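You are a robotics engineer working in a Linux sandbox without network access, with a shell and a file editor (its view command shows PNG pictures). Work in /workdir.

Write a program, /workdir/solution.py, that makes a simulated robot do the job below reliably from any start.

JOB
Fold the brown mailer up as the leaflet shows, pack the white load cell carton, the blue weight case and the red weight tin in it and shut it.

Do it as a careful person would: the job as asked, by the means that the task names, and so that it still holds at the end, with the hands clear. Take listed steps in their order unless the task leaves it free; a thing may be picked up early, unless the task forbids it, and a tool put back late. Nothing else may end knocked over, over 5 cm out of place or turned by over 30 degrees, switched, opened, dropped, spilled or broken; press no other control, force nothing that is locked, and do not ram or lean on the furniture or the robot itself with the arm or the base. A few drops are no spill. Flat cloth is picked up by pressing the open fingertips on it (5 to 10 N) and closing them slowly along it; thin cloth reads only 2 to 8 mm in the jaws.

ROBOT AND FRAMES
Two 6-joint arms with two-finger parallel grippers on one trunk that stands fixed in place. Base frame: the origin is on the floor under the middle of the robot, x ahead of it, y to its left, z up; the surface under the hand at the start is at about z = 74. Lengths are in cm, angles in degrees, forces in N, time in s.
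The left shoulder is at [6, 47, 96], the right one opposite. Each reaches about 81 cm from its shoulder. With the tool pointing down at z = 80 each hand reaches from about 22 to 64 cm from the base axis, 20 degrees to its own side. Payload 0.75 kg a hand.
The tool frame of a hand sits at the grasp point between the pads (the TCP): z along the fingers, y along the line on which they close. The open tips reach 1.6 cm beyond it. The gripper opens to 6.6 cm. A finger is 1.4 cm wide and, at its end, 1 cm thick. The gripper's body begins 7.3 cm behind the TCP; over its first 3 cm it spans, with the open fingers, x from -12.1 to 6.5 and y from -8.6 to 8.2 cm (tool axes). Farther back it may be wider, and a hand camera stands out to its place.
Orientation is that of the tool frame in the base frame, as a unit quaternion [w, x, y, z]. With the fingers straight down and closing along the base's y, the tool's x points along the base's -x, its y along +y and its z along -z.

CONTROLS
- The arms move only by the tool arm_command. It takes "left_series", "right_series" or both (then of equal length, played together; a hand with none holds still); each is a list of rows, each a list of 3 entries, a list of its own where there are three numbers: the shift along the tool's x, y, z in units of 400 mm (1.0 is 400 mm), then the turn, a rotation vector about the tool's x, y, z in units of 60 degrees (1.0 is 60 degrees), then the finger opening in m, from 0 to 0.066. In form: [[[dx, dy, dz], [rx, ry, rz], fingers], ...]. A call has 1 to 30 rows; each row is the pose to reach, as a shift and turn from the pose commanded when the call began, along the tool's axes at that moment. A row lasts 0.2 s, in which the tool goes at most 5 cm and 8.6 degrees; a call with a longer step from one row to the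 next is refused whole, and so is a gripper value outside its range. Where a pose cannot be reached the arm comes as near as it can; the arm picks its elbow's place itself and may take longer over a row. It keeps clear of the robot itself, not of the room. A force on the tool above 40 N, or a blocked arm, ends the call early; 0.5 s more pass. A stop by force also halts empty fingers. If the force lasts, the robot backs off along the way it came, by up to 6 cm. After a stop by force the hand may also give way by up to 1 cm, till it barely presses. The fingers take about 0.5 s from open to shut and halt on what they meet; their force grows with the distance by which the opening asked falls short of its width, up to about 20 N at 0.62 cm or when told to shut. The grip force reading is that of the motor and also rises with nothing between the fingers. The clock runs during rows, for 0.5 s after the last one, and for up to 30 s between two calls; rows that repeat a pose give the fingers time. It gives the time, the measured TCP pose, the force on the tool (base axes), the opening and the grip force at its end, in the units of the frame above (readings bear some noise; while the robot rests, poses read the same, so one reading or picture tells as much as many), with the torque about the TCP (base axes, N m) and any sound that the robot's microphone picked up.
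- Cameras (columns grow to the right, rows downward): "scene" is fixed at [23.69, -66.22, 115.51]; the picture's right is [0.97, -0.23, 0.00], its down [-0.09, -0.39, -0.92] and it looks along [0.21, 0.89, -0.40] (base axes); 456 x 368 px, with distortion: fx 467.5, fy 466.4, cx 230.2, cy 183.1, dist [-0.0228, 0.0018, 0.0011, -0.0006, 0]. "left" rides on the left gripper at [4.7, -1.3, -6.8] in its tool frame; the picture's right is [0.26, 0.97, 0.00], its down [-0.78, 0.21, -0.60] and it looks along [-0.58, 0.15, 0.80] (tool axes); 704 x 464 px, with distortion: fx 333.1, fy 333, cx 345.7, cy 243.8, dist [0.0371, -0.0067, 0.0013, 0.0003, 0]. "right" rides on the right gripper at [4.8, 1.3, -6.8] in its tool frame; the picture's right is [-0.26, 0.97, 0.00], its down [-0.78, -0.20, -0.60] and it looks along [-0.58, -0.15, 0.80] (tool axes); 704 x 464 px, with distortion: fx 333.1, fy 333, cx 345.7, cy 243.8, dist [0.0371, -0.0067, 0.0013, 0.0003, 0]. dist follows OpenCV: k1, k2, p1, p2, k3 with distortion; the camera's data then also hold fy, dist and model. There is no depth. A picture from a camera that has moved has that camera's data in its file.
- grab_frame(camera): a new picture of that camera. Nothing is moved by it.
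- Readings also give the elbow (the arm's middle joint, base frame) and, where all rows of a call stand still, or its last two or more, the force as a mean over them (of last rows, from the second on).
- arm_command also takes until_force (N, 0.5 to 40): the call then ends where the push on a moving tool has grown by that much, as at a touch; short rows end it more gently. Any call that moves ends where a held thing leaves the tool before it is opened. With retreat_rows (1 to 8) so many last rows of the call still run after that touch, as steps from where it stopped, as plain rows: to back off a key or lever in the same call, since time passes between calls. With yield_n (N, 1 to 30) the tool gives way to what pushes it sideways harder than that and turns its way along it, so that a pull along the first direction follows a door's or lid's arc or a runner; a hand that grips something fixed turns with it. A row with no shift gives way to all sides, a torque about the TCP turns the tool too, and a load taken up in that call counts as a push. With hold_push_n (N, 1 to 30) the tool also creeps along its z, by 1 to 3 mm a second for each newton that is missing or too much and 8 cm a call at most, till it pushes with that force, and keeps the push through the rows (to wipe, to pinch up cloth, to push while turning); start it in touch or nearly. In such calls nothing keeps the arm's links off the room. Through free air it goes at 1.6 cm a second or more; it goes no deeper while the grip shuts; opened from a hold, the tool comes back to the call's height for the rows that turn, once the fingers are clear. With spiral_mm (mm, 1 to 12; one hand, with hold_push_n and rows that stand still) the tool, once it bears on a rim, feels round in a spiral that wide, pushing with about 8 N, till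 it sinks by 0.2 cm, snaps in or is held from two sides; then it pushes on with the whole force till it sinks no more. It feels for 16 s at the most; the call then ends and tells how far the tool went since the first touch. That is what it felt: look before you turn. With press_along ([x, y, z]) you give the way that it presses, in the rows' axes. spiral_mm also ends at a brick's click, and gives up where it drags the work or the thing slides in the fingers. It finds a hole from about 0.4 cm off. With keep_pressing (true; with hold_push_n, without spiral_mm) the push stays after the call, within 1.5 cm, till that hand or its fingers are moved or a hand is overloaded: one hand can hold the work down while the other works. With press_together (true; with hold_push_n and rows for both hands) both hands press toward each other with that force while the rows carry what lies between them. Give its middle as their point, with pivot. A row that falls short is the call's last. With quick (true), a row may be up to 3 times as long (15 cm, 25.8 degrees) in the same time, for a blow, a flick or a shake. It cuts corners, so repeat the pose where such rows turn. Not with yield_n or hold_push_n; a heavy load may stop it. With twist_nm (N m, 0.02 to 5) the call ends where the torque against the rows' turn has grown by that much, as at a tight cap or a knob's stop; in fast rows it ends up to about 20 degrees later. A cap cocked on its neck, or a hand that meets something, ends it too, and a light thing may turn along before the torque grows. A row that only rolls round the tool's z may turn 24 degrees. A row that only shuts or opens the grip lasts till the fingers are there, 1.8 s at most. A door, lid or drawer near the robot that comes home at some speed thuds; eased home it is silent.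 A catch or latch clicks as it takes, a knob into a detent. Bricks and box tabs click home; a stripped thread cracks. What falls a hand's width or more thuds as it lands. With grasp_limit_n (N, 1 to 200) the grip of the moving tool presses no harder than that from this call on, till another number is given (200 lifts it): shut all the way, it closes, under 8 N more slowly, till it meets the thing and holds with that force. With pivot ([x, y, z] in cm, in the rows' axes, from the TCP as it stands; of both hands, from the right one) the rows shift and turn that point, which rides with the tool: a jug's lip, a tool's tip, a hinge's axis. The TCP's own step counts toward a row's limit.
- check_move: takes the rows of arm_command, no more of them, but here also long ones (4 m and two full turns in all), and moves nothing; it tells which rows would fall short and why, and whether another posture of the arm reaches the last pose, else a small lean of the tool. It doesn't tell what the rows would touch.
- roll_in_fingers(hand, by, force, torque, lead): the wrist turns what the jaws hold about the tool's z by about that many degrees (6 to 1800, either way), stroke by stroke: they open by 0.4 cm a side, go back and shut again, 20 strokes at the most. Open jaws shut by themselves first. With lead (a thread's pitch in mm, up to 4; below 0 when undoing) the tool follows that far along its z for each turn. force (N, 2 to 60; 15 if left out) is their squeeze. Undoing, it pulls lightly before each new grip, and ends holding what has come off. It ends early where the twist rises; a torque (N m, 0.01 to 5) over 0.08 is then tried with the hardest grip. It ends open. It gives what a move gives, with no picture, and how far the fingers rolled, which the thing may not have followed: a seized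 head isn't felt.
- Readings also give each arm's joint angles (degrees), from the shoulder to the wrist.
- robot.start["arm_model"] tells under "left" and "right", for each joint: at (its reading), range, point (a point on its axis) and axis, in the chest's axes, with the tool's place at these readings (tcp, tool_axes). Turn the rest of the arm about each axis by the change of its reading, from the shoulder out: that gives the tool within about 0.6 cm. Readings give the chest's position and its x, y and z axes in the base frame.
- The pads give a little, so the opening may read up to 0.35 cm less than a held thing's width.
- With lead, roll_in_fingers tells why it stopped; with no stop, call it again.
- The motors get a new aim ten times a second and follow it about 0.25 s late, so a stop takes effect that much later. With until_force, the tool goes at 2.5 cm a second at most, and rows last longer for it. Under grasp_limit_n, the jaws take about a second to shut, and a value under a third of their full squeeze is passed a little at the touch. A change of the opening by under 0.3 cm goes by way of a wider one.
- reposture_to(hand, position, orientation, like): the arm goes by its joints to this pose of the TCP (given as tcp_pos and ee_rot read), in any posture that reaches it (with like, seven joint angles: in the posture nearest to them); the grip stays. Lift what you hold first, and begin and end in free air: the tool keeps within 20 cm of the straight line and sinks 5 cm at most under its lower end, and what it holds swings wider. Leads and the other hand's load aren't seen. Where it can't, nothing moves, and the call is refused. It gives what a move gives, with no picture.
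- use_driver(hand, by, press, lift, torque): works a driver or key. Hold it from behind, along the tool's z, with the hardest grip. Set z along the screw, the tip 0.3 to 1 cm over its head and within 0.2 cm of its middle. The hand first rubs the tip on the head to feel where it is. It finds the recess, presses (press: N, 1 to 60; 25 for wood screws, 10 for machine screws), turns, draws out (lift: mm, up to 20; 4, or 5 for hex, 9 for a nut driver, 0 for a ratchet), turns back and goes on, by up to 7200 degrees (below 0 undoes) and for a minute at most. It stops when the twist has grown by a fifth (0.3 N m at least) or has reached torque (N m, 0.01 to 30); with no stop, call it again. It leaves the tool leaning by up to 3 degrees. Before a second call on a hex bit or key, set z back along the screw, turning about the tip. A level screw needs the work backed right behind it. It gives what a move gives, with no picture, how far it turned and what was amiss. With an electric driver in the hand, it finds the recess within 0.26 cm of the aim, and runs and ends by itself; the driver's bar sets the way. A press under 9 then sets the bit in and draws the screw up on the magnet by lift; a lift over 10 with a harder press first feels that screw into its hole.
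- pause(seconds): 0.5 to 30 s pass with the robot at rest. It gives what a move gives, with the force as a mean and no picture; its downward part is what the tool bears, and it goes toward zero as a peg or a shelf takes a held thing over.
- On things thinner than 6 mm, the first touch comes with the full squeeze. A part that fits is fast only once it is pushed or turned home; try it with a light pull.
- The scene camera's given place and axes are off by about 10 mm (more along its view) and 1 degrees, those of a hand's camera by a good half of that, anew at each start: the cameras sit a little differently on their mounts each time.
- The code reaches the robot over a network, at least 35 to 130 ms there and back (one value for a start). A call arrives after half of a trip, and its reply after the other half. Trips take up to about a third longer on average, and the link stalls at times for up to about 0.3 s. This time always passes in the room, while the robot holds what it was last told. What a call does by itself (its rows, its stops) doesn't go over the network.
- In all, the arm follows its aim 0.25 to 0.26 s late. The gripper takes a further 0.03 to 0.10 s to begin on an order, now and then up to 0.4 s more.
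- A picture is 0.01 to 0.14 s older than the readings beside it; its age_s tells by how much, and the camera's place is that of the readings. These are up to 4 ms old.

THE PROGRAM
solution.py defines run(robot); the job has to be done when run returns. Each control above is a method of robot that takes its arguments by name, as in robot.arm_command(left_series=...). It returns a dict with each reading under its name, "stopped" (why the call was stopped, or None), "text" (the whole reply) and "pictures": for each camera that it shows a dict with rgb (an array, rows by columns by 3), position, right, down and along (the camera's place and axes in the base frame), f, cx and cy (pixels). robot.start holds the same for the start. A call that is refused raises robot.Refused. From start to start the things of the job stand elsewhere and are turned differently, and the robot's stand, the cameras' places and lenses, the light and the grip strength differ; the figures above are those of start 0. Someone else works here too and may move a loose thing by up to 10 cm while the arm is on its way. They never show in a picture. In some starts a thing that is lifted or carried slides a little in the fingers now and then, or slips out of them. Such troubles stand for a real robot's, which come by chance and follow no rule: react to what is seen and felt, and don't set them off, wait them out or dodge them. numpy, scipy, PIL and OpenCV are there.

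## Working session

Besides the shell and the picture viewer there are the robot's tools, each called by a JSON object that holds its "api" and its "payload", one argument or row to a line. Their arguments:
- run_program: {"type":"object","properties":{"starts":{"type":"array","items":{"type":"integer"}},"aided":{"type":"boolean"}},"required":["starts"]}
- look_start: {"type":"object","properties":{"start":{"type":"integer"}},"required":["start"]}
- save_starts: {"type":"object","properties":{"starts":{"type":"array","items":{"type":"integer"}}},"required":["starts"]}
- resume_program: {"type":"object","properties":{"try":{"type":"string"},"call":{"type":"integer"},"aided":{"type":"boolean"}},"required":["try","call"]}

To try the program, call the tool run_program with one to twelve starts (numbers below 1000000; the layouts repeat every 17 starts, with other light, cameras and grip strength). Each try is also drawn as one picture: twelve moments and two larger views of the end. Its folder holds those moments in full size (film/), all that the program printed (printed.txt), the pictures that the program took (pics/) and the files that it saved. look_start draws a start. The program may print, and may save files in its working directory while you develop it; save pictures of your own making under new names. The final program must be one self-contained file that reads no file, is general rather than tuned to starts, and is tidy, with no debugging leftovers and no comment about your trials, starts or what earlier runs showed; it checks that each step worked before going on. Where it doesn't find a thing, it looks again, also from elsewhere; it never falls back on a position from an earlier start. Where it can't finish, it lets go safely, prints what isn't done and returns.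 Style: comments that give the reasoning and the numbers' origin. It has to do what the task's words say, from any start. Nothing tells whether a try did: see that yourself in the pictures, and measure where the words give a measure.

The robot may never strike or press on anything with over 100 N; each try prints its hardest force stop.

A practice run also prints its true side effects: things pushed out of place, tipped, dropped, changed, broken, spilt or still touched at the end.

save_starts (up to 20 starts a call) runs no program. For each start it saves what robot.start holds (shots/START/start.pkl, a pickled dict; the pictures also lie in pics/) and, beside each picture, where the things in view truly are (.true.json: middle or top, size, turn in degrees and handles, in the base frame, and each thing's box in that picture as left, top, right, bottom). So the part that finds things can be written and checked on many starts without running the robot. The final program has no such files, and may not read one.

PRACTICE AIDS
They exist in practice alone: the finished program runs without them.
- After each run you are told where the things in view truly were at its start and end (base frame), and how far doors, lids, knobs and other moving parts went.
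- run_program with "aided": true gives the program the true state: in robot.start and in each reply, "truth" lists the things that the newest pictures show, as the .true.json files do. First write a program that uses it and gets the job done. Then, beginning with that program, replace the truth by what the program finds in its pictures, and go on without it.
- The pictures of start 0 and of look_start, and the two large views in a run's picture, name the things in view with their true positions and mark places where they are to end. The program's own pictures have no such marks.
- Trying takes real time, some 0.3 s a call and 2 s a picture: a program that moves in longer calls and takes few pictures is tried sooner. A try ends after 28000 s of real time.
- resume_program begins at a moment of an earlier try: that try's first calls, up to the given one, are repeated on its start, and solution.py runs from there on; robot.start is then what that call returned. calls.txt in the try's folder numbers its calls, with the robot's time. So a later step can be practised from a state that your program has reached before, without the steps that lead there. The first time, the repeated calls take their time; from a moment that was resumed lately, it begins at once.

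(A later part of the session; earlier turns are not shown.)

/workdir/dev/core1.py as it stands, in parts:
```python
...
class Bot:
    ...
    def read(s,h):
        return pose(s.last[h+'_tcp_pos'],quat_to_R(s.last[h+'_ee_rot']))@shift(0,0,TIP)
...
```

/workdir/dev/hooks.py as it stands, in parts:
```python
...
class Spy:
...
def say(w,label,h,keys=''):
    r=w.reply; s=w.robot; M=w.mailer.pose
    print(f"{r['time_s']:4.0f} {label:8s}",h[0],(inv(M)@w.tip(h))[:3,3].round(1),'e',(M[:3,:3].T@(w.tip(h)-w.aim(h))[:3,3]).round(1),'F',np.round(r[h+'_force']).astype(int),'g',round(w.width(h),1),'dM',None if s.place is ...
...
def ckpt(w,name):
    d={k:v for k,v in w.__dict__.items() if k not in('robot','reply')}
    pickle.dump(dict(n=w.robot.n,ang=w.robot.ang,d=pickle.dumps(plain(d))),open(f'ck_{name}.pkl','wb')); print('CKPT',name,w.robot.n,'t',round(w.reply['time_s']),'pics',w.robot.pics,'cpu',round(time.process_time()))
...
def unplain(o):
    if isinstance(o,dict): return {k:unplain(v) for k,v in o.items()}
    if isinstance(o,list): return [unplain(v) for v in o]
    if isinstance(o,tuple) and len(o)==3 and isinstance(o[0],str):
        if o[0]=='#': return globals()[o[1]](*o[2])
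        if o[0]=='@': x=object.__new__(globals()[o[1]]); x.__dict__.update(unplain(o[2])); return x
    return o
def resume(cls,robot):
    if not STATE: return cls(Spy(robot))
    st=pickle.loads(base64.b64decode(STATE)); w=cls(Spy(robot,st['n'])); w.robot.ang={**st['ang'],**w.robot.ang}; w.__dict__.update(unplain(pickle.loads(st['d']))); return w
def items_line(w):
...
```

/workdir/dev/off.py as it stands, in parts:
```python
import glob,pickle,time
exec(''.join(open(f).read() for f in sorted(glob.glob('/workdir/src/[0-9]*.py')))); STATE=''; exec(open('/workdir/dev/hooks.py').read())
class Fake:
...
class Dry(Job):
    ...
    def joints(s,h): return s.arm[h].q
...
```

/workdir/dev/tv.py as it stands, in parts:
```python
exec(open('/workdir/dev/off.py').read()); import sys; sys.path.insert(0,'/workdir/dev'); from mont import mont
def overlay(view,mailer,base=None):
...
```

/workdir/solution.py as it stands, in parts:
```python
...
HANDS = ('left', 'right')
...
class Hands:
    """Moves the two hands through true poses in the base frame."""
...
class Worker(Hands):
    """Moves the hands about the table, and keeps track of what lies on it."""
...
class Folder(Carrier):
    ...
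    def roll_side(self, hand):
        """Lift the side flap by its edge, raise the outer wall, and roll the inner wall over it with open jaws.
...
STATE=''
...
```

```bash
cd /workdir; grep -n "^def " dev/steps.py; sed -n '/^def side/,/^def [a-z]*[^e](/p' dev/steps.py | cut -c1-220 | head -90; ls runs/058_start4 runs/058_start4/film; sed -n 318,340p runs/058_start4/calls.txt | cut -c1-200
```

```text
1:def swing(b,h,Tof,H,axis,Pof,angles,width,g=None,K=None,set0=0,fmax=14,every=3,extra=None,press=0):
15:def cs(a): return math.cos(math.radians(a)),math.sin(math.radians(a))
16:def catch(b,h,T0,n,pre,K):
27:def flap(b,h,hinge,az,r,width,yaw,K,to=150,pre=3.0,leans=([15,60,150],[0,25,35]),thick=0.9):
37:def ear(b,h,name,R,K,to=148,rho=3.7,z=1.6):
49:def back_wall(b):
59:def front_wall(b):
66:def ears(b,n):
73:def moment(a): return 25*min(1,a/12)*(1+a/300)
74:def side(b,n,lean0=0,yaw=0,X=0,start=0,end=270):
100:def latch(b,n,lean0=0):
111:def pinch(b,h,f=8):
116:def grip_pose(p,yaw,lean,tilt=0,z=0.25):
119:def pick(b,h,k,across_long=False):
128:def put(b,h,k,p,yaw,lean,w,floor=0,z=83):
132:def drag(b,h,p,yaw=0):
135:def crease(b,h,name,G,keys,K):
144:def support(R,m,g=0): return max(-(R@V(x*w,y*(v+g/2),-d))@m for d,w,v in((0,.7,.9),(2,1.3,1)) for x in(-1,1) for y in(-1,1))
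145:def wings_in(b,end=68,lean=40,sd=2.3):
159:def tuck_in(b,h='right',r=3.1,a1=104,yaw=90):
176:def straddle(P,Q,e,out,beta,ysign):
180:def wing_grip(A,h,a,l,x=19,sd=2.5):
183:def tuck_grip(A,l,a,y=-3,r=3.0,beta=25):
186:def shut(b):
198:def tuck2(b):
215:def pack(b,k,p,yaw,w):
219:def shut2(b):
235:def jway(h,*Ts):
240:def fly(b,h,B,via=None,z=90,g=None):
def side(b,n,lean0=0,yaw=0,X=0,start=0,end=270):
    h='left' if n=='L' else 'right'; s=SIDE[h]; az=90*s; Rm=b.M0[:3,:3]; K=' '.join(n+k for k in('outer','top','inner')); k=0.3
    TT=[0,50,141,270]
    def geo(t):
        a1=np.interp(t,TT,[0,0,91,91]); a2=(t-a1)*np.interp(t,[200,270],[.53,.5]); a3=t-a1-a2
        e=lambda a:V(0,s*cs(a)[0],cs(a)[1]); O=V(X,8.82*s,.15); H=O+5.83*e(a1)+.65*e(a1+a2); u=e(t); m=e(t-90)
        l=np.interp(t,[8,35,70,120,170,250,270],[0,40,40,20,lean0,lean0,0]); R=tool(yaw,l,az); w=e(90-l); o=e(-l)
        d=np.interp(t,[0,20,30,50,215,270],[0,.1,.3,2.8,2.8,1.0]); edge=t+l<90
        P=H+m*.15+u*(5.48 if edge else 5.48-d); C=P-w*d if edge else P
        C=C+o*np.interp(t+l,[160,200],[.9,0])
        g=np.interp(t,[105,165],[0,5.0])
        if t>165: g=np.clip((8.97+np.interp(t,[180,215],[.6,0])-s*C[1]),0,5.0)
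        r=(P-H)@u; N=k*moment(a3)/r; arm=P-O; cr=lambda F:s*(arm[1]*F[2]-arm[2]*F[1])
        fr=np.clip((k*moment(a1)*1.2-cr(-m*N))/max(cr(u),1),0,N)*(60<t<200)
        F=-m*N+u*fr-u*np.interp(t,[35,55],[3,0]) if t<215 else -Z*N*abs(m[2])
        return b.M0@pose(C+o*g/2,R),g,Rm@F,apply(b.M0,P),(a1,a2,a3)
    if not start: b.fly(h,shift(0,s*1,5)@geo(0)[0],z=86,g=0); catch(b,h,geo(0)[0],Rm@V(0,s,0),3,K)
    more=np.zeros(3); t0=start or 1.5
    for i,t1 in enumerate(list(range(start+10,end+1,10))):
        rows=[]
        for t in np.linspace(t0,t1,6 if t1<55 else 4)[1:]:
            T,g,F,P,a=geo(t); F=F+more; rows.append((T,g,np.r_[F,np.cross(P-T[:3,3],F)]))
        b.both(h,rows); t0=t1; err=(T-b.tip(h))[:3,3]; more=np.clip(more+1.0*err*V(1,t1>55,0),-3,3)
        if t1 in(30,50,70,100,140,180,220,250): b.shot('scene') if i==2 else 0; b.say(f'{t1} {np.round(a).astype(int)} {more[1]:.1f}',h,K)
    return T

def latch(b,n,lean0=0):
runs/058_start4:
calls.txt
ck_back_wall.pkl
ck_ears.pkl
ck_front_wall.pkl
ck_make_room.pkl
ck_place_blank.pkl
ck_regauge.pkl
ck_survey.pkl
film
film.png
map.png
pics
printed.txt
solution.py

runs/058_start4/film:
00_0s.png
01_47s.png
02_92s.png
03_120s.png
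04_175s.png
05_247s.png
06_352s.png
07_494s.png
08_689s.png
09_805s.png
10_955s.png
11_1109s.png
318 772.5 s arm_command
319 774.3 s arm_command
320 775.5 s arm_command
321 776.8 s arm_command
322 778.0 s arm_command
323 779.9 s arm_command
324 781.7 s arm_command
325 782.9 s arm_command
326 784.2 s arm_command
327 785.4 s arm_command
328 786.6 s arm_command
329 788.4 s arm_command
330 789.6 s arm_command
331 791.0 s arm_command
332 792.8 s arm_command
333 794.3 s arm_command
334 796.2 s arm_command
335 797.6 s arm_command
336 799.3 s arm_command
337 800.8 s arm_command
338 802.2 s arm_command
339 803.9 s arm_command
340 804.7 s reposture_to
```

```bash
cd /workdir; sed -n 100,115p dev/steps.py | cut -c1-260; for r in 034 035 036 037; do d=$(ls -d runs/${r}_*); echo "== $d"; tail -n 14 $d/solution.py | cut -c1-240 | grep -v '^STATE'; tail -n 32 $d/printed.txt | cut -c1-130; done 2>&1 | tail -n 120
```

```text
def latch(b,n,lean0=0):
    h='left' if n=='L' else 'right'; s=SIDE[h]; K=' '.join(n+k for k in('outer','top','inner')); R=tool(0,0,0)
    for g,z in ((2.0,1.3),(1.5,1.0),(1.0,.9),(.7,.9),(1.1,.9),(2.4,1.2)):
        T=b.M0@pose([0,s*(8.97-g/2 if 1<g<2.2 else 8.5),z],R)
        for _ in range(2):
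            if b.both(h,[(T,g,V(0,0,-3))]*4): break
        b.say(f'{g} {b.last[h+"_gripper_force"]}',h,K)
    b.up(h,7); R=tool(0,lean0,90*s)
    b.go(h,(0,8.4*s,8),R,g=0,hold=2); b.go(h,(0,8.4*s,6.6),R,step=.5,hold=1)
    for f in (10,18): b.go(h,(0,8.4*s,6.1),R,F=V(0,0,-f),hold=4,learn=False); b.say(f'{f}',h,K)
    b.up(h,3)
def pinch(b,h,f=8):
    s=SIDE[h]; R=tool(0,0,0); b.go(h,(0,8.5*s,8.5),R,g=3,hold=1); b.go(h,(0,8.5*s,2.5),R,step=1.2,hold=1); b.go(h,(0,8.5*s,2.5),R,g=0,hold=3)
    b.held=(h,b.aim[h],f,b.tip(h)[:3,3]); b.say('pinch',h,'')

ITEMS={'W':('white load cell carton',8.8,3.4),'B':('blue weight case',5.6,4.4),'R':('red weight tin',4.4,4.4)}
    b.move(h,b.aim[h],g=3,hold=3); b.up(h,8); b.shot('scene'); b.say('free',h); b.shot('right'); b.ckpt('sideR')
 457 230 [91 72 67] 0.1 r [-0.1 -7.5  3.3] e [-0.1 -0.1 -0.4] F [-4 -3  4] g 3.3 M [0.1 0.1] 1 0 Rinner=60 Router=88 Rtop=84
 459 240 [91 76 73] 0.0 r [-0.2 -7.5  2.3] e [-0.2  0.1 -0.7] F [3 4 3] g 2.8 M [0.1 0.1] 1 0 Rinner=70 Router=88 Rtop=84
 461 250 [91 81 78] -0.1 r [-0.2 -7.6  1.9] e [-0.2  0.2 -0.5] F [0 1 1] g 2.4 M [0.1 0.1] 1 0 Rinner=77 Router=89 Rtop=84
   !! ['stopped in row 5 (right hand): the held thing left the tool; the commanded pose is now the measured one']
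 463 2.0 2.1 tab Y 7.18 z 0.33 r [-0.3 -8.   0.6] e [0. 0. 0.] F [11 14  0] g 2.1 M [0.2 0.1] 1 0 Rinner=94 Router=89 Rtop=76
   !! ['stopped in row 3 (right hand): the held thing left the tool; the commanded pose is now the measured one']
 464 1.6 0.0 tab Y 7.81 z 0.31 r [-0.1 -8.4  0.9] e [0. 0. 0.] F [-7 -8  1] g 1.6 M [ 0.1 -0. ] 1 0 Rinner=106 Router=90 Rtop=70
 466 1.3 2.0 tab Y 7.78 z 0.31 r [-0.1 -8.3  0.8] e [-0.1  0.1  0. ] F [-4 -4  2] g 1.4 M [ 0.1 -0. ] 1 0 Rinner=106 Router=90 Rto
   !! ['stopped in row 4 (right hand): the held thing left the tool; the commanded pose is now the measured one']
 468 1.0 1.1 tab Y 8.22 z 0.24 r [-0.1 -8.4  0.5] e [0. 0. 0.] F [2 3 1] g 0.9 M [ 0.2 -0. ] 1 0 Rinner=107 Router=90 Rtop=74
 469 0.7 18.1 tab Y 8.22 z 0.24 r [-0.1 -8.4  0.5] e [-0.1  0.1 -0.3] F [10 10 -2] g 0.9 M [ 0.2 -0. ] 1 0 Rinner=107 Router=90 Rt
 472 1.0 0.9 tab Y 8.16 z 0.25 r [-0.1 -8.4  0.5] e [-0.1  0.1 -0.3] F [-2 -2  0] g 1.0 M [ 0.2 -0. ] 1 0 Rinner=106 Router=90 Rto
 473 1.3 0.1 tab Y 8.10 z 0.25 r [-0.1 -8.5  0.3] e [-0.1 -0.2 -0.5] F [ -8 -10   2] g 1.3 M [ 0.2 -0. ] 1 0 Rinner=106 Router=90 
 475 1.6 0.1 tab Y 8.10 z 0.25 r [-0.1 -8.4  0.3] e [-0.1 -0.3 -0.5] F [ -8 -11   1] g 1.6 M [ 0.2 -0. ] 1 0 Rinner=106 Router=90 
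 477 2.5 0.1 tab Y 8.10 z 0.25 r [ 0.  -8.3  0.4] e [ 0.  -0.6 -0.4] F [ -8 -10   2] g 2.5 M [ 0.2 -0.1] 1 0 Rinner=106 Router=90 
 480 free    r [-0.3 -7.7  8.7] e [-0.3  0.  -0.1] F [ 1  0 -3] g 3.0 M [0.2 0. ] 1 0 Lbear=85 back=83 Lwing~8 Lfear=70 lid~-48 Ri
CKPT sideR 225
== runs/035_start4
            T,g,F,P,a=geo(t); F=F+more; rows.append((T,g,np.r_[F,np.cross(P-T[:3,3],F)]))
        b.both(h,rows); t0=t1; err=(T-b.tip(h))[:3,3]; more=np.clip(more+1.0*err*V(1,t1>45,0),-3,3)
        if i%4==3 or t1>220: b.shot('scene') if t1>220 or i==3 else 0; b.say(f'{t1} {np.round(a).astype(int)} {more[1]:.1f}',h,K)
    return T
def run(robot):
    b=Exp(robot); h,o='right','left'; K='Router Rtop Rinner front back'; b.sync()
    print([k for k in b.last if not k.startswith(('left','right'))]); print([t for t in b.last['truth'] if 'right wall top' in t['name'] or 'right inner' in t['name']])
    R=tool(0,8,-90)
    b.go(h,(0,-8.3,8),R,g=0,hold=2); b.go(h,(0,-8.3,6.6),R,step=.5,hold=1)
    for f in (4,10,16,22):
        b.go(h,(0,-8.3,6.1),R,F=V(0,0,-f),hold=4,learn=False); b.shot('scene'); b.say(f'{f}',h,K)
    b.up(h,6); b.shot('scene'); b.say('free',h,K)
    b.up(o,12); b.go(o,(0,14,18),tool(90,22,92)); b.go(h,(0,-4,10),tool(-90,25,-90)); b.shot('right'); b.go(h,(-3,-2,10),tool(0,10,-90)); b.shot('right')
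    b.go(h,(0,-20,18),tool(0,10,-90)); b.go(o,(0,-1,8),tool(-90,25,90)); b.shot('left');b.go(o,(0,1,7),tool(-90,25,90)); b.shot('left')
['stopped', 'text', 'time_s', 'chest position', 'chest axes', 'taken', 'truth', 'pictures', 'arm_model']
[{'name': 'brown mailer right wall top', 'centre': [43.2, -0.7, 80.1], 'moves': 'turns', 'axis': [-1.0, -0.06, 0.0], 'pivot': [43.
 485 4       r [-0.1 -8.4  6.2] e [-0.1 -0.1  0.1] F [-6 -7  9] g 0.0 M [0. 0.] 0 0 back=83 Rinner=100 front=83 Router=90 Rtop=79
   !! ['heard: click, click']
 487 10      r [-0.1 -8.3  6.2] e [-0.1 -0.   0.1] F [-7 -6 16] g 0.0 M [0. 0.] 0 0 back=83 Rinner=99 front=83 Router=90 Rtop=80
 489 16      r [-0.1 -8.3  6.2] e [-0.1 -0.   0.1] F [-1  0 24] g 0.0 M [0. 0.] 0 0 back=83 Rinner=99 front=83 Router=90 Rtop=80
 491 22      r [-0.1 -8.4  6.2] e [-0.1 -0.1  0.1] F [-4 -2 30] g 0.0 M [0. 0.] 0 0 back=84 Rinner=97 front=84 Router=90 Rtop=82
 492 free    r [-0.1 -8.4 11.5] e [-0.1 -0.1 -0.6] F [ 1  3 -4] g 0.0 M [0. 0.] 0 0 back=84 Rinner=97 front=84 Router=90 Rtop=82
   margin right (-3, -2, 10) [54.31 70.01 11.3   7.27 92.8  49.97] 60.74370010749059
== runs/036_start4
    b.up(h,7); R=tool(0,lean0,90*s)
    b.go(h,(0,8.4*s,8),R,g=0,hold=2); b.go(h,(0,8.4*s,6.6),R,step=.5,hold=1)
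    for f in (10,18): b.go(h,(0,8.4*s,6.1),R,F=V(0,0,-f),hold=4,learn=False); b.say(f'{f}',h,K)
    b.up(h,3)
def pinch(b,h,f=8):
    s=SIDE[h]; R=tool(0,0,0); b.go(h,(0,8.5*s,8.5),R,g=3,hold=1); b.go(h,(0,8.5*s,2.5),R,step=1.2,hold=1); b.go(h,(0,8.5*s,2.5),R,g=0,hold=3)
    b.held=(h,b.aim[h],f,b.tip(h)[:3,3]); b.say('pinch',h,'')
def run(robot):
    b=Exp(robot); h,o='right','left'; K='Router Rtop Rinner front back'; b.sync(); R=tool(0,8,-90)
    b.go(h,(0,-8.3,8),R,g=0,hold=2); b.go(h,(0,-8.3,6.6),R,step=.5,hold=1)
    for f in (10,18): b.go(h,(0,-8.3,6.1),R,F=V(0,0,-f),hold=4,learn=False)
    b.up(h,3); b.up(o,10); b.fly(o,b.W(o,(0,20,12),tool(0))); b.shot('scene'); b.sync()
    pinch(b,h); b.sync(); b.ckpt('pinchR')
    side(b,'L',end=250); latch(b,'L'); b.shot('scene'); b.say('free',o); b.ckpt('sideL')
   !! ['heard: click, click']
 501 pinch   r [-0.2 -8.5  2.3] e [-0.2 -0.  -0.2] F [ -8 -10   3] g 0.9 M [-0.  -0.1] 0 0 
CKPT pinchR 236
   catch z0 -0.02 z -0.01 [-0.67  0.47]
 513 caught  l [-0.3 21.2  0. ] e [-0.3 -0.4 -0.1] F [-2  3 -5] g 0.0 M [ 0.2 -0.2] 1 0 Louter=0 Ltop=-0 Linner=-0
 519 40 [10 16 14] 0.0 l [-0.  19.5  3.9] e [-0.  -0.2  0.2] F [-1  4  6] g 0.0 M [ 0.1 -0. ] 0 0 Louter=-0 Ltop=31 Linner=16
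 524 80 [39 22 19] 0.4 l [-0.1 14.8  7. ] e [-0.1 -0.2  0.6] F [ 1  2 -4] g 0.0 M [0.1 0. ] 0 0 Louter=9 Ltop=68 Linner=15
 530 120 [74 25 22] 0.7 l [-0.1 10.7  8.3] e [-0.1  0.1  0. ] F [-4  1  2] g 1.3 M [0.1 0.1] 0 0 Louter=-0 Ltop=35 Linner=3
 535 160 [91 37 32] 0.1 l [-0.   9.2  7.2] e [-0.   0.2 -0.2] F [-5  4  1] g 4.6 M [0.2 0.1] 0 0 Louter=-0 Ltop=35 Linner=3
 541 200 [91 58 51] -1.3 l [0.4 8.2 5.3] e [ 0.4  0.8 -0.3] F [-5  4  2] g 3.5 M [0.2 0.1] 0 0 Louter=-0 Ltop=35 Linner=3
 545 230 [91 72 67] -2.0 l [0.4 7.2 4.3] e [ 0.4 -0.2  0.5] F [5 0 8] g 3.0 M [-0.  0.] 1 0 Louter=0 Ltop=35 Linner~3
 547 240 [91 76 73] -2.0 l [0.3 7.4 3.5] e [ 0.2 -0.1  0.3] F [2 1 5] g 2.7 M [-0.1  0.1] 2 0 Louter=0 Ltop=35 Linner~3
 549 250 [91 81 78] -1.8 l [-0.2  7.5  2.8] e [-0.1 -0.2  0.2] F [3 0 4] g 2.3 M [-0.3 -0. ] 2 0 Louter=0 Ltop=35 Linner=3
 550 2.0 0.1 l [-0.2  8.3  1.1] e [-0.2  0.3 -0.2] F [ 1 -1  4] g 2.0 M [-0.3  0. ] 2 0 Louter=0 Ltop=35 Linner=3
 552 1.5 0.1 l [-0.1  8.7  0.7] e [-0.1  0.5 -0.3] F [ 3 -2  2] g 1.6 M [-0.3  0. ] 2 0 Louter=0 Ltop=35 Linner=3
 553 1.0 0.0 l [-0.1  8.9  0.7] e [-0.1  0.4 -0.2] F [ 6 -5 -1] g 1.0 M [-0.3  0. ] 2 0 Louter=0 Ltop=35 Linner=3
 555 0.7 0.1 l [-0.   9.   0.7] e [-0.   0.5 -0.2] F [ 4 -2 -3] g 0.7 M [-0.3  0. ] 2 0 Louter=0 Ltop=35 Linner=3
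 556 1.1 0.2 l [-0.   9.   0.7] e [-0.   0.6 -0.2] F [-2  2  0] g 1.1 M [-0.3  0. ] 2 0 Louter=0 Ltop=35 Linner=3
 558 2.4 0.2 l [-0.1  9.   0.9] e [-0.1  0.5 -0.3] F [ 5 -4 -4] g 2.4 M [-0.3  0. ] 2 0 Louter=0 Ltop=35 Linner=3
 564 10      l [-0.4  8.9  5. ] e [-0.4  0.5 -1.1] F [1 0 3] g 0.0 M [-0.3  0. ] 2 0 Louter=0 Ltop=35 Linner=3
 565 18      l [-0.7  9.1  4.4] e [-0.7  0.7 -1.7] F [2 0 7] g 0.0 M [-0.3  0. ] 2 0 Louter=0 Ltop=35 Linner=3
 566 free    l [0.  8.4 9. ] e [ 0.   0.  -0.1] F [ 1 -1 -4] g 0.0 M [-0.3  0. ] 2 0 Lbear=83 Ltop=35 back=84 Linner~3 Lwing~8 Lfe
CKPT sideL 284
== runs/037_start4
        T=b.M0@pose([0,s*(8.97-g/2 if 1<g<2.2 else 8.5),z],R)
        for _ in range(2):
            if b.both(h,[(T,g,V(0,0,-3))]*4): break
        b.say(f'{g} {b.last[h+"_gripper_force"]}',h,K)
    b.up(h,7); R=tool(0,lean0,90*s)
    b.go(h,(0,8.4*s,8),R,g=0,hold=2); b.go(h,(0,8.4*s,6.6),R,step=.5,hold=1)
    for f in (10,18): b.go(h,(0,8.4*s,6.1),R,F=V(0,0,-f),hold=4,learn=False); b.say(f'{f}',h,K)
    b.up(h,3)
def pinch(b,h,f=8):
    s=SIDE[h]; R=tool(0,0,0); b.go(h,(0,8.5*s,8.5),R,g=3,hold=1); b.go(h,(0,8.5*s,2.5),R,step=1.2,hold=1); b.go(h,(0,8.5*s,2.5),R,g=0,hold=3)
    b.held=(h,b.aim[h],f,b.tip(h)[:3,3]); b.say('pinch',h,'')
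def run(robot):
    b=Exp(robot); h,o='right','left'
    side(b,'L',end=250); latch(b,'L'); b.shot('scene'); b.say('free',o); b.ckpt('sideL')
   catch z0 -0.05 z -0.03 [-0.62  0.39]
 513 caught  l [-0.2 21.2  0.1] e [-0.2 -0.4  0. ] F [ 4  2 -4] g 0.0 M [ 0.3 -0.2] 1 0 Louter=1 Ltop=-0 Linner=-0
 518 30 [ 0 16 14] 0.0 l [ 0.1 20.5  2.5] e [ 0.1 -0.2  0.3] F [-2  8  5] g 0.0 M [0.1 0. ] 0 0 Louter=-0 Ltop=15 Linner=16
 521 50 [ 0 26 24] 0.0 l [ 0.1 17.4  2.3] e [ 0.1 -0.4  0.5] F [-6  8  5] g 0.0 M [0.2 0. ] -1 0 Louter=6 Ltop=25 Linner=19
 524 70 [20 26 24] 0.7 l [ 0.1 16.2  5.2] e [ 0.1 -0.3  0.7] F [ 0  4 -4] g 0.0 M [0.2 0.1] -1 0 Louter=32 Ltop=14 Linner=8
 527 100 [50 26 24] 1.7 l [-0.1 13.   7.7] e [-0.1 -0.2  0.3] F [ 1  2 -4] g 0.0 M [0.1 0. ] 0 0 Louter=58 Ltop=16 Linner=10
 533 140 [90 26 24] 0.6 l [-0.1  9.4  7.7] e [-0.1  0.5 -0.2] F [-6  6  3] g 2.9 M [0.1 0. ] 0 0 Louter=91 Ltop=25 Linner=15
 538 180 [91 47 42] -1.3 l [0.1 8.3 6.4] e [ 0.1  0.5 -0.2] F [-6  6  3] g 3.6 M [0.1 0. ] 0 0 Louter=91 Ltop=75 Linner=14
 544 220 [91 67 62] -1.7 l [0.1 7.2 4.7] e [ 0.1 -0.2  0.2] F [2 0 7] g 3.2 M [0.1 0. ] 0 0 Louter=89 Ltop=90 Linner=33
   !! ['stopped in row 3 (left hand): the held thing left the tool; the commanded pose is now the measured one']
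   !! ['stopped in row 3 (left hand): the held thing left the tool; the commanded pose is now the measured one']
 548 250 [91 81 78] -0.9 l [0.1 7.5 3.3] e [0. 0. 0.] F [-2  2  1] g 2.6 M [0.1 0. ] 0 0 Louter=88 Ltop=90 Linner=61
   !! ['stopped in row 3 (left hand): the held thing left the tool; the commanded pose is now the measured one']
 551 2.0 3.2 l [0.1 7.7 2.2] e [ 0.  -0.4  0.9] F [ 1 -4  7] g 2.1 M [ 0.1 -0. ] 0 0 Louter=89 Ltop=87 Linner=77
 552 1.5 13.4 l [0.1 7.7 2.2] e [ 0.1 -0.5  1.2] F [ 3 -4 15] g 1.7 M [ 0.1 -0. ] 0 0 Louter=90 Ltop=78 Linner=90
   !! ['stopped in row 3 (left hand): the held thing left the tool; the commanded pose is now the measured one']
   !! ['heard: click, click']
 555 1.0 0.7 l [-0.1  8.2  0.9] e [-0.2 -0.2  0. ] F [-2  1  3] g 1.1 M [ 0.1 -0. ] 0 0 Louter=90 Ltop=82 Linner=99
 556 0.7 17.3 l [-0.2  8.2  1. ] e [-0.3 -0.2  0.1] F [ 4 -6  1] g 0.9 M [-0.  0.] 0 0 Louter=90 Ltop=82 Linner=98
 558 1.1 1.1 l [-0.3  8.3  0.9] e [-0.3 -0.1  0. ] F [ 5 -7 -4] g 1.2 M [-0.   0.1] 1 0 Louter=90 Ltop=82 Linner=98
 559 2.4 0.5 l [-0.4  8.8  1.1] e [-0.2  0.1 -0.1] F [ 5 -6 -5] g 2.4 M [-0.1 -0. ] 1 0 Louter=90 Ltop=82 Linner=98
 565 10      l [0.  8.6 6.1] e [0.  0.2 0. ] F [ 0  2 16] g 0.0 M [ 0.  -0.1] 1 0 Louter=90 Ltop=82 Linner=97
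 567 18      l [0.  8.5 6.1] e [ 0.   0.1 -0. ] F [ 0  1 22] g 0.0 M [ 0.  -0.1] 1 0 Louter=90 Ltop=82 Linner=97
 568 free    l [0.  8.5 9. ] e [ 0.   0.1 -0.1] F [ 1  0 -4] g 0.0 M [ 0.  -0.1] 1 0 Lbear=89 Louter=90 Ltop=82 back~83 Linner=97 
CKPT sideL 283
```

```bash
cd /workdir; cat > dev/b.sh <<'E'
#!/bin/bash
# usage: b.sh [ckpt.pkl ...] < script      (dev build: src + hooks + script)
cd /workdir
{ cat src/[0-9]*.py; echo "STATES=["; for f in "$@"; do echo "'$(base64 -w0 $f)',"; done; echo "]"; cat dev/hooks.py; cat; } > solution.py
python -c "import ast;ast.parse(open('solution.py').read())"
for f in "$@"; do python -c "import pickle,numpy;print('$f resume at',pickle.load(open('$f','rb'))['n'])"; done
true
E
python - <<'E'
def sub(f,a,b):
    s=open(f).read(); assert s.count(a)==1,(f,a,s.count(a)); open(f,'w').write(s.replace(a,b))
sub('dev/hooks.py','''    if not STATE: return cls(Spy(robot))
    st=pickle.loads(base64.b64decode(STATE)); w=''','''    if not STATES or robot.start['time_s']<1: return cls(Spy(robot))
    st=min((pickle.loads(base64.b64decode(x)) for x in STATES),key=lambda st:sum(abs(unplain(pickle.loads(st['d']))['arm'][h].q-Hands(robot).joints(h)).sum() for h in HANDS)); w=''')
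sub('dev/off.py',"STATE=''","STATES=[]")
open('dev/hooks.py','a').write('''
def trace(method,keys,shot='scene'):
    "print the state after every play() inside that method"
    f=getattr(Job,method)
    def g(w,*a,**k):
        def play(series,free=False):
            r=Hands.play(w,series,free); st=traceback.extract_stack(); names=[x.name for x in st]
            if 'fly' not in names and 'touch' not in names:
                h=list(series)[0]; say(w,[n for n in names[:-1] if n not in('work','move','jaws','rise')][-1][:8],h,keys)
            return r
        def look(*n):
            v=Worker.look(w,*n); w.robot.grab_frame(camera=shot); return v
        w.play=play; w.look=look; w.robot.grab_frame(camera=shot)
        try: return f(w,*a,**k)
        finally: del w.play,w.look
    setattr(Job,method,g)
def load(path):
    st=pickle.load(open(path,'rb')); w=Dry(Fake()); w.__dict__.update(unplain(pickle.loads(st['d']))); return w
''')
E
dev/b.sh runs/058_start4/ck_ears.pkl runs/058_start0/ck_ears.pkl <<'E'
trace('roll_side','Router Rtop Rinner')
def run(robot):
    w=resume(Job,robot); w.roll_side('right'); w.robot.grab_frame(camera='scene'); say(w,'end','right','Router Rtop Rinner')
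E
```

```text
runs/058_start4/ck_ears.pkl resume at 298
runs/058_start0/ck_ears.pkl resume at 334
```

{"api": "resume_program", "payload": {
  "try": "runs/058_start4",
  "call": 298,
  "aided": true
}}

```text
start 4: the program ran to its end; ended at 808 s after 49 calls; force stops 0; side effects: order box is still touched; picture: runs/059_start4/film.png
truly, at the start (base frame, cm): brown mailer middle [34.8, 8.3, 74.1], turned -77.0 degrees; white load cell carton middle [52.6, -9.3, 74.8], turned 161.0 degrees; brown mailer inside top [35.2, 8.4, 74.3], turned -77.0 degrees; blue weight case middle [61.7, -8.8, 74.8], turned 97.0 degrees; red weight tin middle [54.4, -17.0, 74.8], turned -71.0 degrees; brown mailer left back ear middle [40.5, 20.9, 74.1], turned to 0.0 degrees (shut 90.0, open 0.0); brown mailer left outer wall middle [32.1, 19.8, 74.1], turned to -0.0 degrees (shut 90.0, open 0.0); brown mailer left wall top middle [31.4, 22.9, 74.1], turned to 0.0 degrees (shut 90.0, open 0.0); brown mailer back wall middle [43.1, 10.3, 74.1], turned to -0.0 degrees (shut 90.0, open 0.0); brown mailer left inner wall middle [30.6, 26.0, 74.1], turned to 0.0 degrees (shut 90.0, open 0.0); brown mailer left lid wing middle [49.1, 21.8, 74.1], turned to 0.0 degrees (shut 90.0, open 0.0); blue spacer middle [36.5, -29.0, 74.6], turned -86.0 degrees; brown mailer left front ear middle [24.1, 17.1, 74.1], turned to -0.0 degrees (shut 90.0, open 0.0); thumb nut middle [44.0, -29.0, 74.7], turned 0.0 degrees; brown mailer lid middle [51.3, 12.2, 74.1], turned to -0.0 degrees (shut 90.0, open 0.0); brown mailer right inner wall middle [38.9, -9.4, 74.1], turned to 0.0 degrees (shut 90.0, open 0.0)
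truly, at the end (base frame, cm): brown mailer middle [42.7, 5.6, 74.1], turned -88.0 degrees; white load cell carton middle [57.2, -23.7, 74.8], turned 179.0 degrees; brown mailer inside top [43.1, 5.6, 74.3], turned -88.0 degrees; blue weight case middle [61.7, -8.8, 74.8], turned 97.0 degrees; red weight tin middle [54.4, -17.0, 74.8], turned -71.0 degrees; brown mailer left back ear middle [45.8, 14.4, 77.2], turned to 84.4 degrees (shut 90.0, open 0.0); brown mailer left front ear middle [38.8, 14.5, 77.2], turned to 77.6 degrees (shut 90.0, open 0.0); brown mailer right wall top middle [43.0, -2.9, 80.0], turned to 82.4 degrees (shut 90.0, open 0.0); brown mailer left outer wall middle [42.2, 17.3, 74.2], turned to 0.7 degrees (shut 90.0, open 0.0); brown mailer front wall middle [36.7, 5.3, 77.0], turned to 83.5 degrees (shut 90.0, open 0.0); brown mailer back wall middle [48.6, 5.8, 77.0], turned to 83.6 degrees (shut 90.0, open 0.0); brown mailer right inner wall middle [43.0, -2.6, 77.2], turned to 96.9 degrees (shut 90.0, open 0.0); brown mailer right outer wall middle [43.0, -3.3, 77.1], turned to 89.5 degrees (shut 90.0, open 0.0); brown mailer right front ear middle [39.5, -3.1, 77.2], turned to 89.4 degrees (shut 90.0, open 0.0); brown mailer right back ear middle [46.5, -2.8, 77.2], turned to 89.4 degrees (shut 90.0, open 0.0); brown mailer left wall top middle [42.1, 20.6, 74.2], turned to -0.1 degrees (shut 90.0, open 0.0)
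truly, parts that move: brown mailer left back ear turns from 90 (shut) to 0 (open) degrees: 0 at the start, -62.2 to 145.7 on the way, 84.4 at the end; brown mailer left outer wall turns from 90 (shut) to 0 (open) degrees: -0 at the start, -0 to 0.8 on the way, 0.7 at the end; brown mailer left wall top turns from 90 (shut) to 0 (open) degrees: 0 at the start, -0.1 to 0.1 on the way, -0.1 at the end; brown mailer back wall turns from 90 (shut) to 0 (open) degrees: -0 at the start, -0.1 to 155.9 on the way, 83.6 at the end; brown mailer left inner wall turns from 90 (shut) to 0 (open) degrees: 0 at the start, 0 to 0 on the way, -0 at the end; brown mailer left lid wing turns from 90 (shut) to 0 (open) degrees: 0 at the start, -5.4 to 99.6 on the way, 10.5 at the end; brown mailer left front ear turns from 90 (shut) to 0 (open) degrees: -0 at the start, -20.4 to 147.7 on the way, 77.6 at the end; brown mailer lid turns from 90 (shut) to 0 (open) degrees: -0 at the start, -88.8 to 5.4 on the way, -47.2 at the end
manded pose is now the']
 783 roll_sid r [-0.2 -7.8  2.9] e [0. 0. 0.] F [ 2  2 -1] g 2.9 dM [ 0.1 -0.6  1. ] 0 Rinner=63 Rtop=84 Router=89
   !! 331 ['stopped in row 3 (right hand): the held thing left the tool; the commanded pose is now the']
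 784 roll_sid r [-0.  -8.   2.4] e [0. 0. 0.] F [4 6 1] g 2.4 dM [ 0.1 -0.6  1. ] 0 Rinner=72 Rtop=86 Router=89
   !! 332 ['stopped in row 4 (right hand): the held thing left the tool; the commanded pose is now the']
 786 latch    r [ 0.3 -8.2  1.6] e [0. 0. 0.] F [-1  0  0] g 2.1 dM [ 0.2 -0.5  2. ] 0 Rinner=90 Rtop=76 Router=89
 788 latch    r [-0.1 -8.1  1.2] e [-0.1 -0.2 -0.1] F [2 2 0] g 2.0 dM [ 0.2 -0.5  2. ] 0 Rinner=92 Rtop=75 Router=90
   !! 334 ['stopped in row 4 (right hand): the held thing left the tool; the commanded pose is now the']
 791 latch    r [ 0.  -8.4  1.1] e [0. 0. 0.] F [6 8 0] g 1.5 dM [ 0.2 -0.5  2. ] 0 Rinner=104 Rtop=71 Router=90
   !! 335 ['stopped in row 1 (right hand): the held thing left the tool; the commanded pose is now the']
 792 latch    r [-0.  -8.5  1.1] e [0. 0. 0.] F [-1  0  1] g 1.5 dM [ 0.2 -0.5  2. ] 0 Rinner=104 Rtop=71 Router=90
 793 latch    r [ 0.  -8.7  0.4] e [ 0.  -0.2 -0.5] F [1 1 4] g 1.0 dM [ 0.3 -0.5  2. ] 0 Rinner=105 Rtop=76 Router=90
 795 latch    r [ 0.  -8.7  0.4] e [ 0.  -0.2 -0.5] F [-6 -9  5] g 0.9 dM [ 0.3 -0.6  2. ] 0 Rinner=105 Rtop=76 Router=90
 797 latch    r [-0.  -8.8  0.2] e [-0.  -0.4 -0.7] F [3 2 5] g 1.3 dM [ 0.3 -0.6  2. ] 0 Rinner=103 Rtop=76 Router=90
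 798 latch    r [-0.1 -9.   0.4] e [-0.1 -0.5 -0.8] F [ 8 10 -5] g 2.3 dM [ 0.3 -0.6  2. ] 0 Rinner=103 Rtop=76 Router=90
 800 latch    r [ 0.1 -8.6  7.9] e [ 0.1 -0.1 -0.3] F [ 1  1 -4] g 2.3 dM [ 0.3 -0.6  2. ] 0 Rinner=103 Rtop=76 Router=90
 802 press_ri r [-0.1 -8.2  8.1] e [-0.1  0.2  0.1] F [10 11 -2] g 0.0 dM [ 0.3 -0.6  2. ] 0 Rinner=103 Rtop=76 Router=90
 803 press_ri r [-0.2 -8.5  6.4] e [-0.2 -0.1 -0.2] F [-1 -1  2] g 0.0 dM [ 0.3 -0.6  2. ] 0 Rinner=103 Rtop=76 Router=90
   !! 344 ['heard: click, click']
 805 press_ri r [-0.1 -8.5  6. ] e [-0.1 -0.1 -0.1] F [ 0  0 17] g 0.0 dM [ 0.3 -0.6  2. ] 0 Rinner=98 Rtop=81 Router=90
 806 press_ri r [-0.1 -8.5  6. ] e [-0.1 -0.1 -0.1] F [-3 -2 23] g 0.0 dM [ 0.3 -0.6  2. ] 0 Rinner=97 Rtop=82 Router=90
 807 press_ri r [ 0.1 -8.4 10. ] e [ 0.1 -0.  -0.1] F [ 1  0 -4] g 0.0 dM [ 0.3 -0.6  2. ] 0 Rinner=97 Rtop=82 Router=90
 807 end      r [ 0.1 -8.4 10. ] e [ 0.1 -0.  -0.1] F [ 1  0 -4] g 0.0 dM [ 0.3 -0.6  2. ] 0 Rinner=97 Rtop=82 Router=90
```

```bash
cd /workdir; ls runs/058_start0/film; sed -n 352,378p runs/058_start0/calls.txt | tr '\n' ';'; python dev/mont.py 2 1.6 runs/058_start4/film/09_805s.png runs/058_start0/film/$(ls runs/058_start0/film | sed -n 10p); cat dev/mont.py
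```

```text
00_0s.png
01_42s.png
02_84s.png
03_135s.png
04_195s.png
05_273s.png
06_381s.png
07_546s.png
08_775s.png
09_914s.png
10_1078s.png
11_1229s.png
352 851.4 s arm_command;353 852.9 s arm_command;354 854.1 s arm_command;355 855.4 s arm_command;356 856.6 s arm_command;357 857.9 s arm_command;358 859.1 s arm_command;359 860.4 s arm_command;360 861.6 s arm_command;361 863.4 s arm_command;362 864.6 s arm_command;363 867.2 s arm_command;364 868.0 s arm_command;365 869.8 s arm_command;366 871.5 s arm_command;367 872.9 s arm_command;368 874.9 s arm_command;369 876.3 s arm_command;370 877.8 s arm_command;371 879.2 s arm_command;372 880.7 s arm_command;373 882.4 s arm_command;374 883.2 s reposture_to;375 884.6 s arm_command;376 886.0 s arm_command;377 887.4 s arm_command;378 888.8 s arm_command;import sys,glob,cv2,numpy as np
def mont(ims,cols,scale=1.0,out='pics/m.png'):
    ims=[cv2.resize(i,None,fx=scale,fy=scale,interpolation=cv2.INTER_AREA if scale<1 else cv2.INTER_CUBIC) for i in ims]
    H=max(i.shape[0] for i in ims);W=max(i.shape[1] for i in ims)
    rows=(len(ims)+cols-1)//cols; M=np.zeros((H*rows,W*cols,3),np.uint8)
    for k,i in enumerate(ims): M[k//cols*H:k//cols*H+i.shape[0],k%cols*W:k%cols*W+i.shape[1]]=i
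    cv2.imwrite(out,M)
if __name__=='__main__':
    cols=int(sys.argv[1]);sc=float(sys.argv[2]); fs=sys.argv[3:]
    ims=[]
    for f in fs:
        i=cv2.imread(f); cv2.putText(i,f.split('/')[-1][:-4],(3,14),0,0.5,(0,255,255),1); ims.append(i)
    mont(ims,cols,sc)
```

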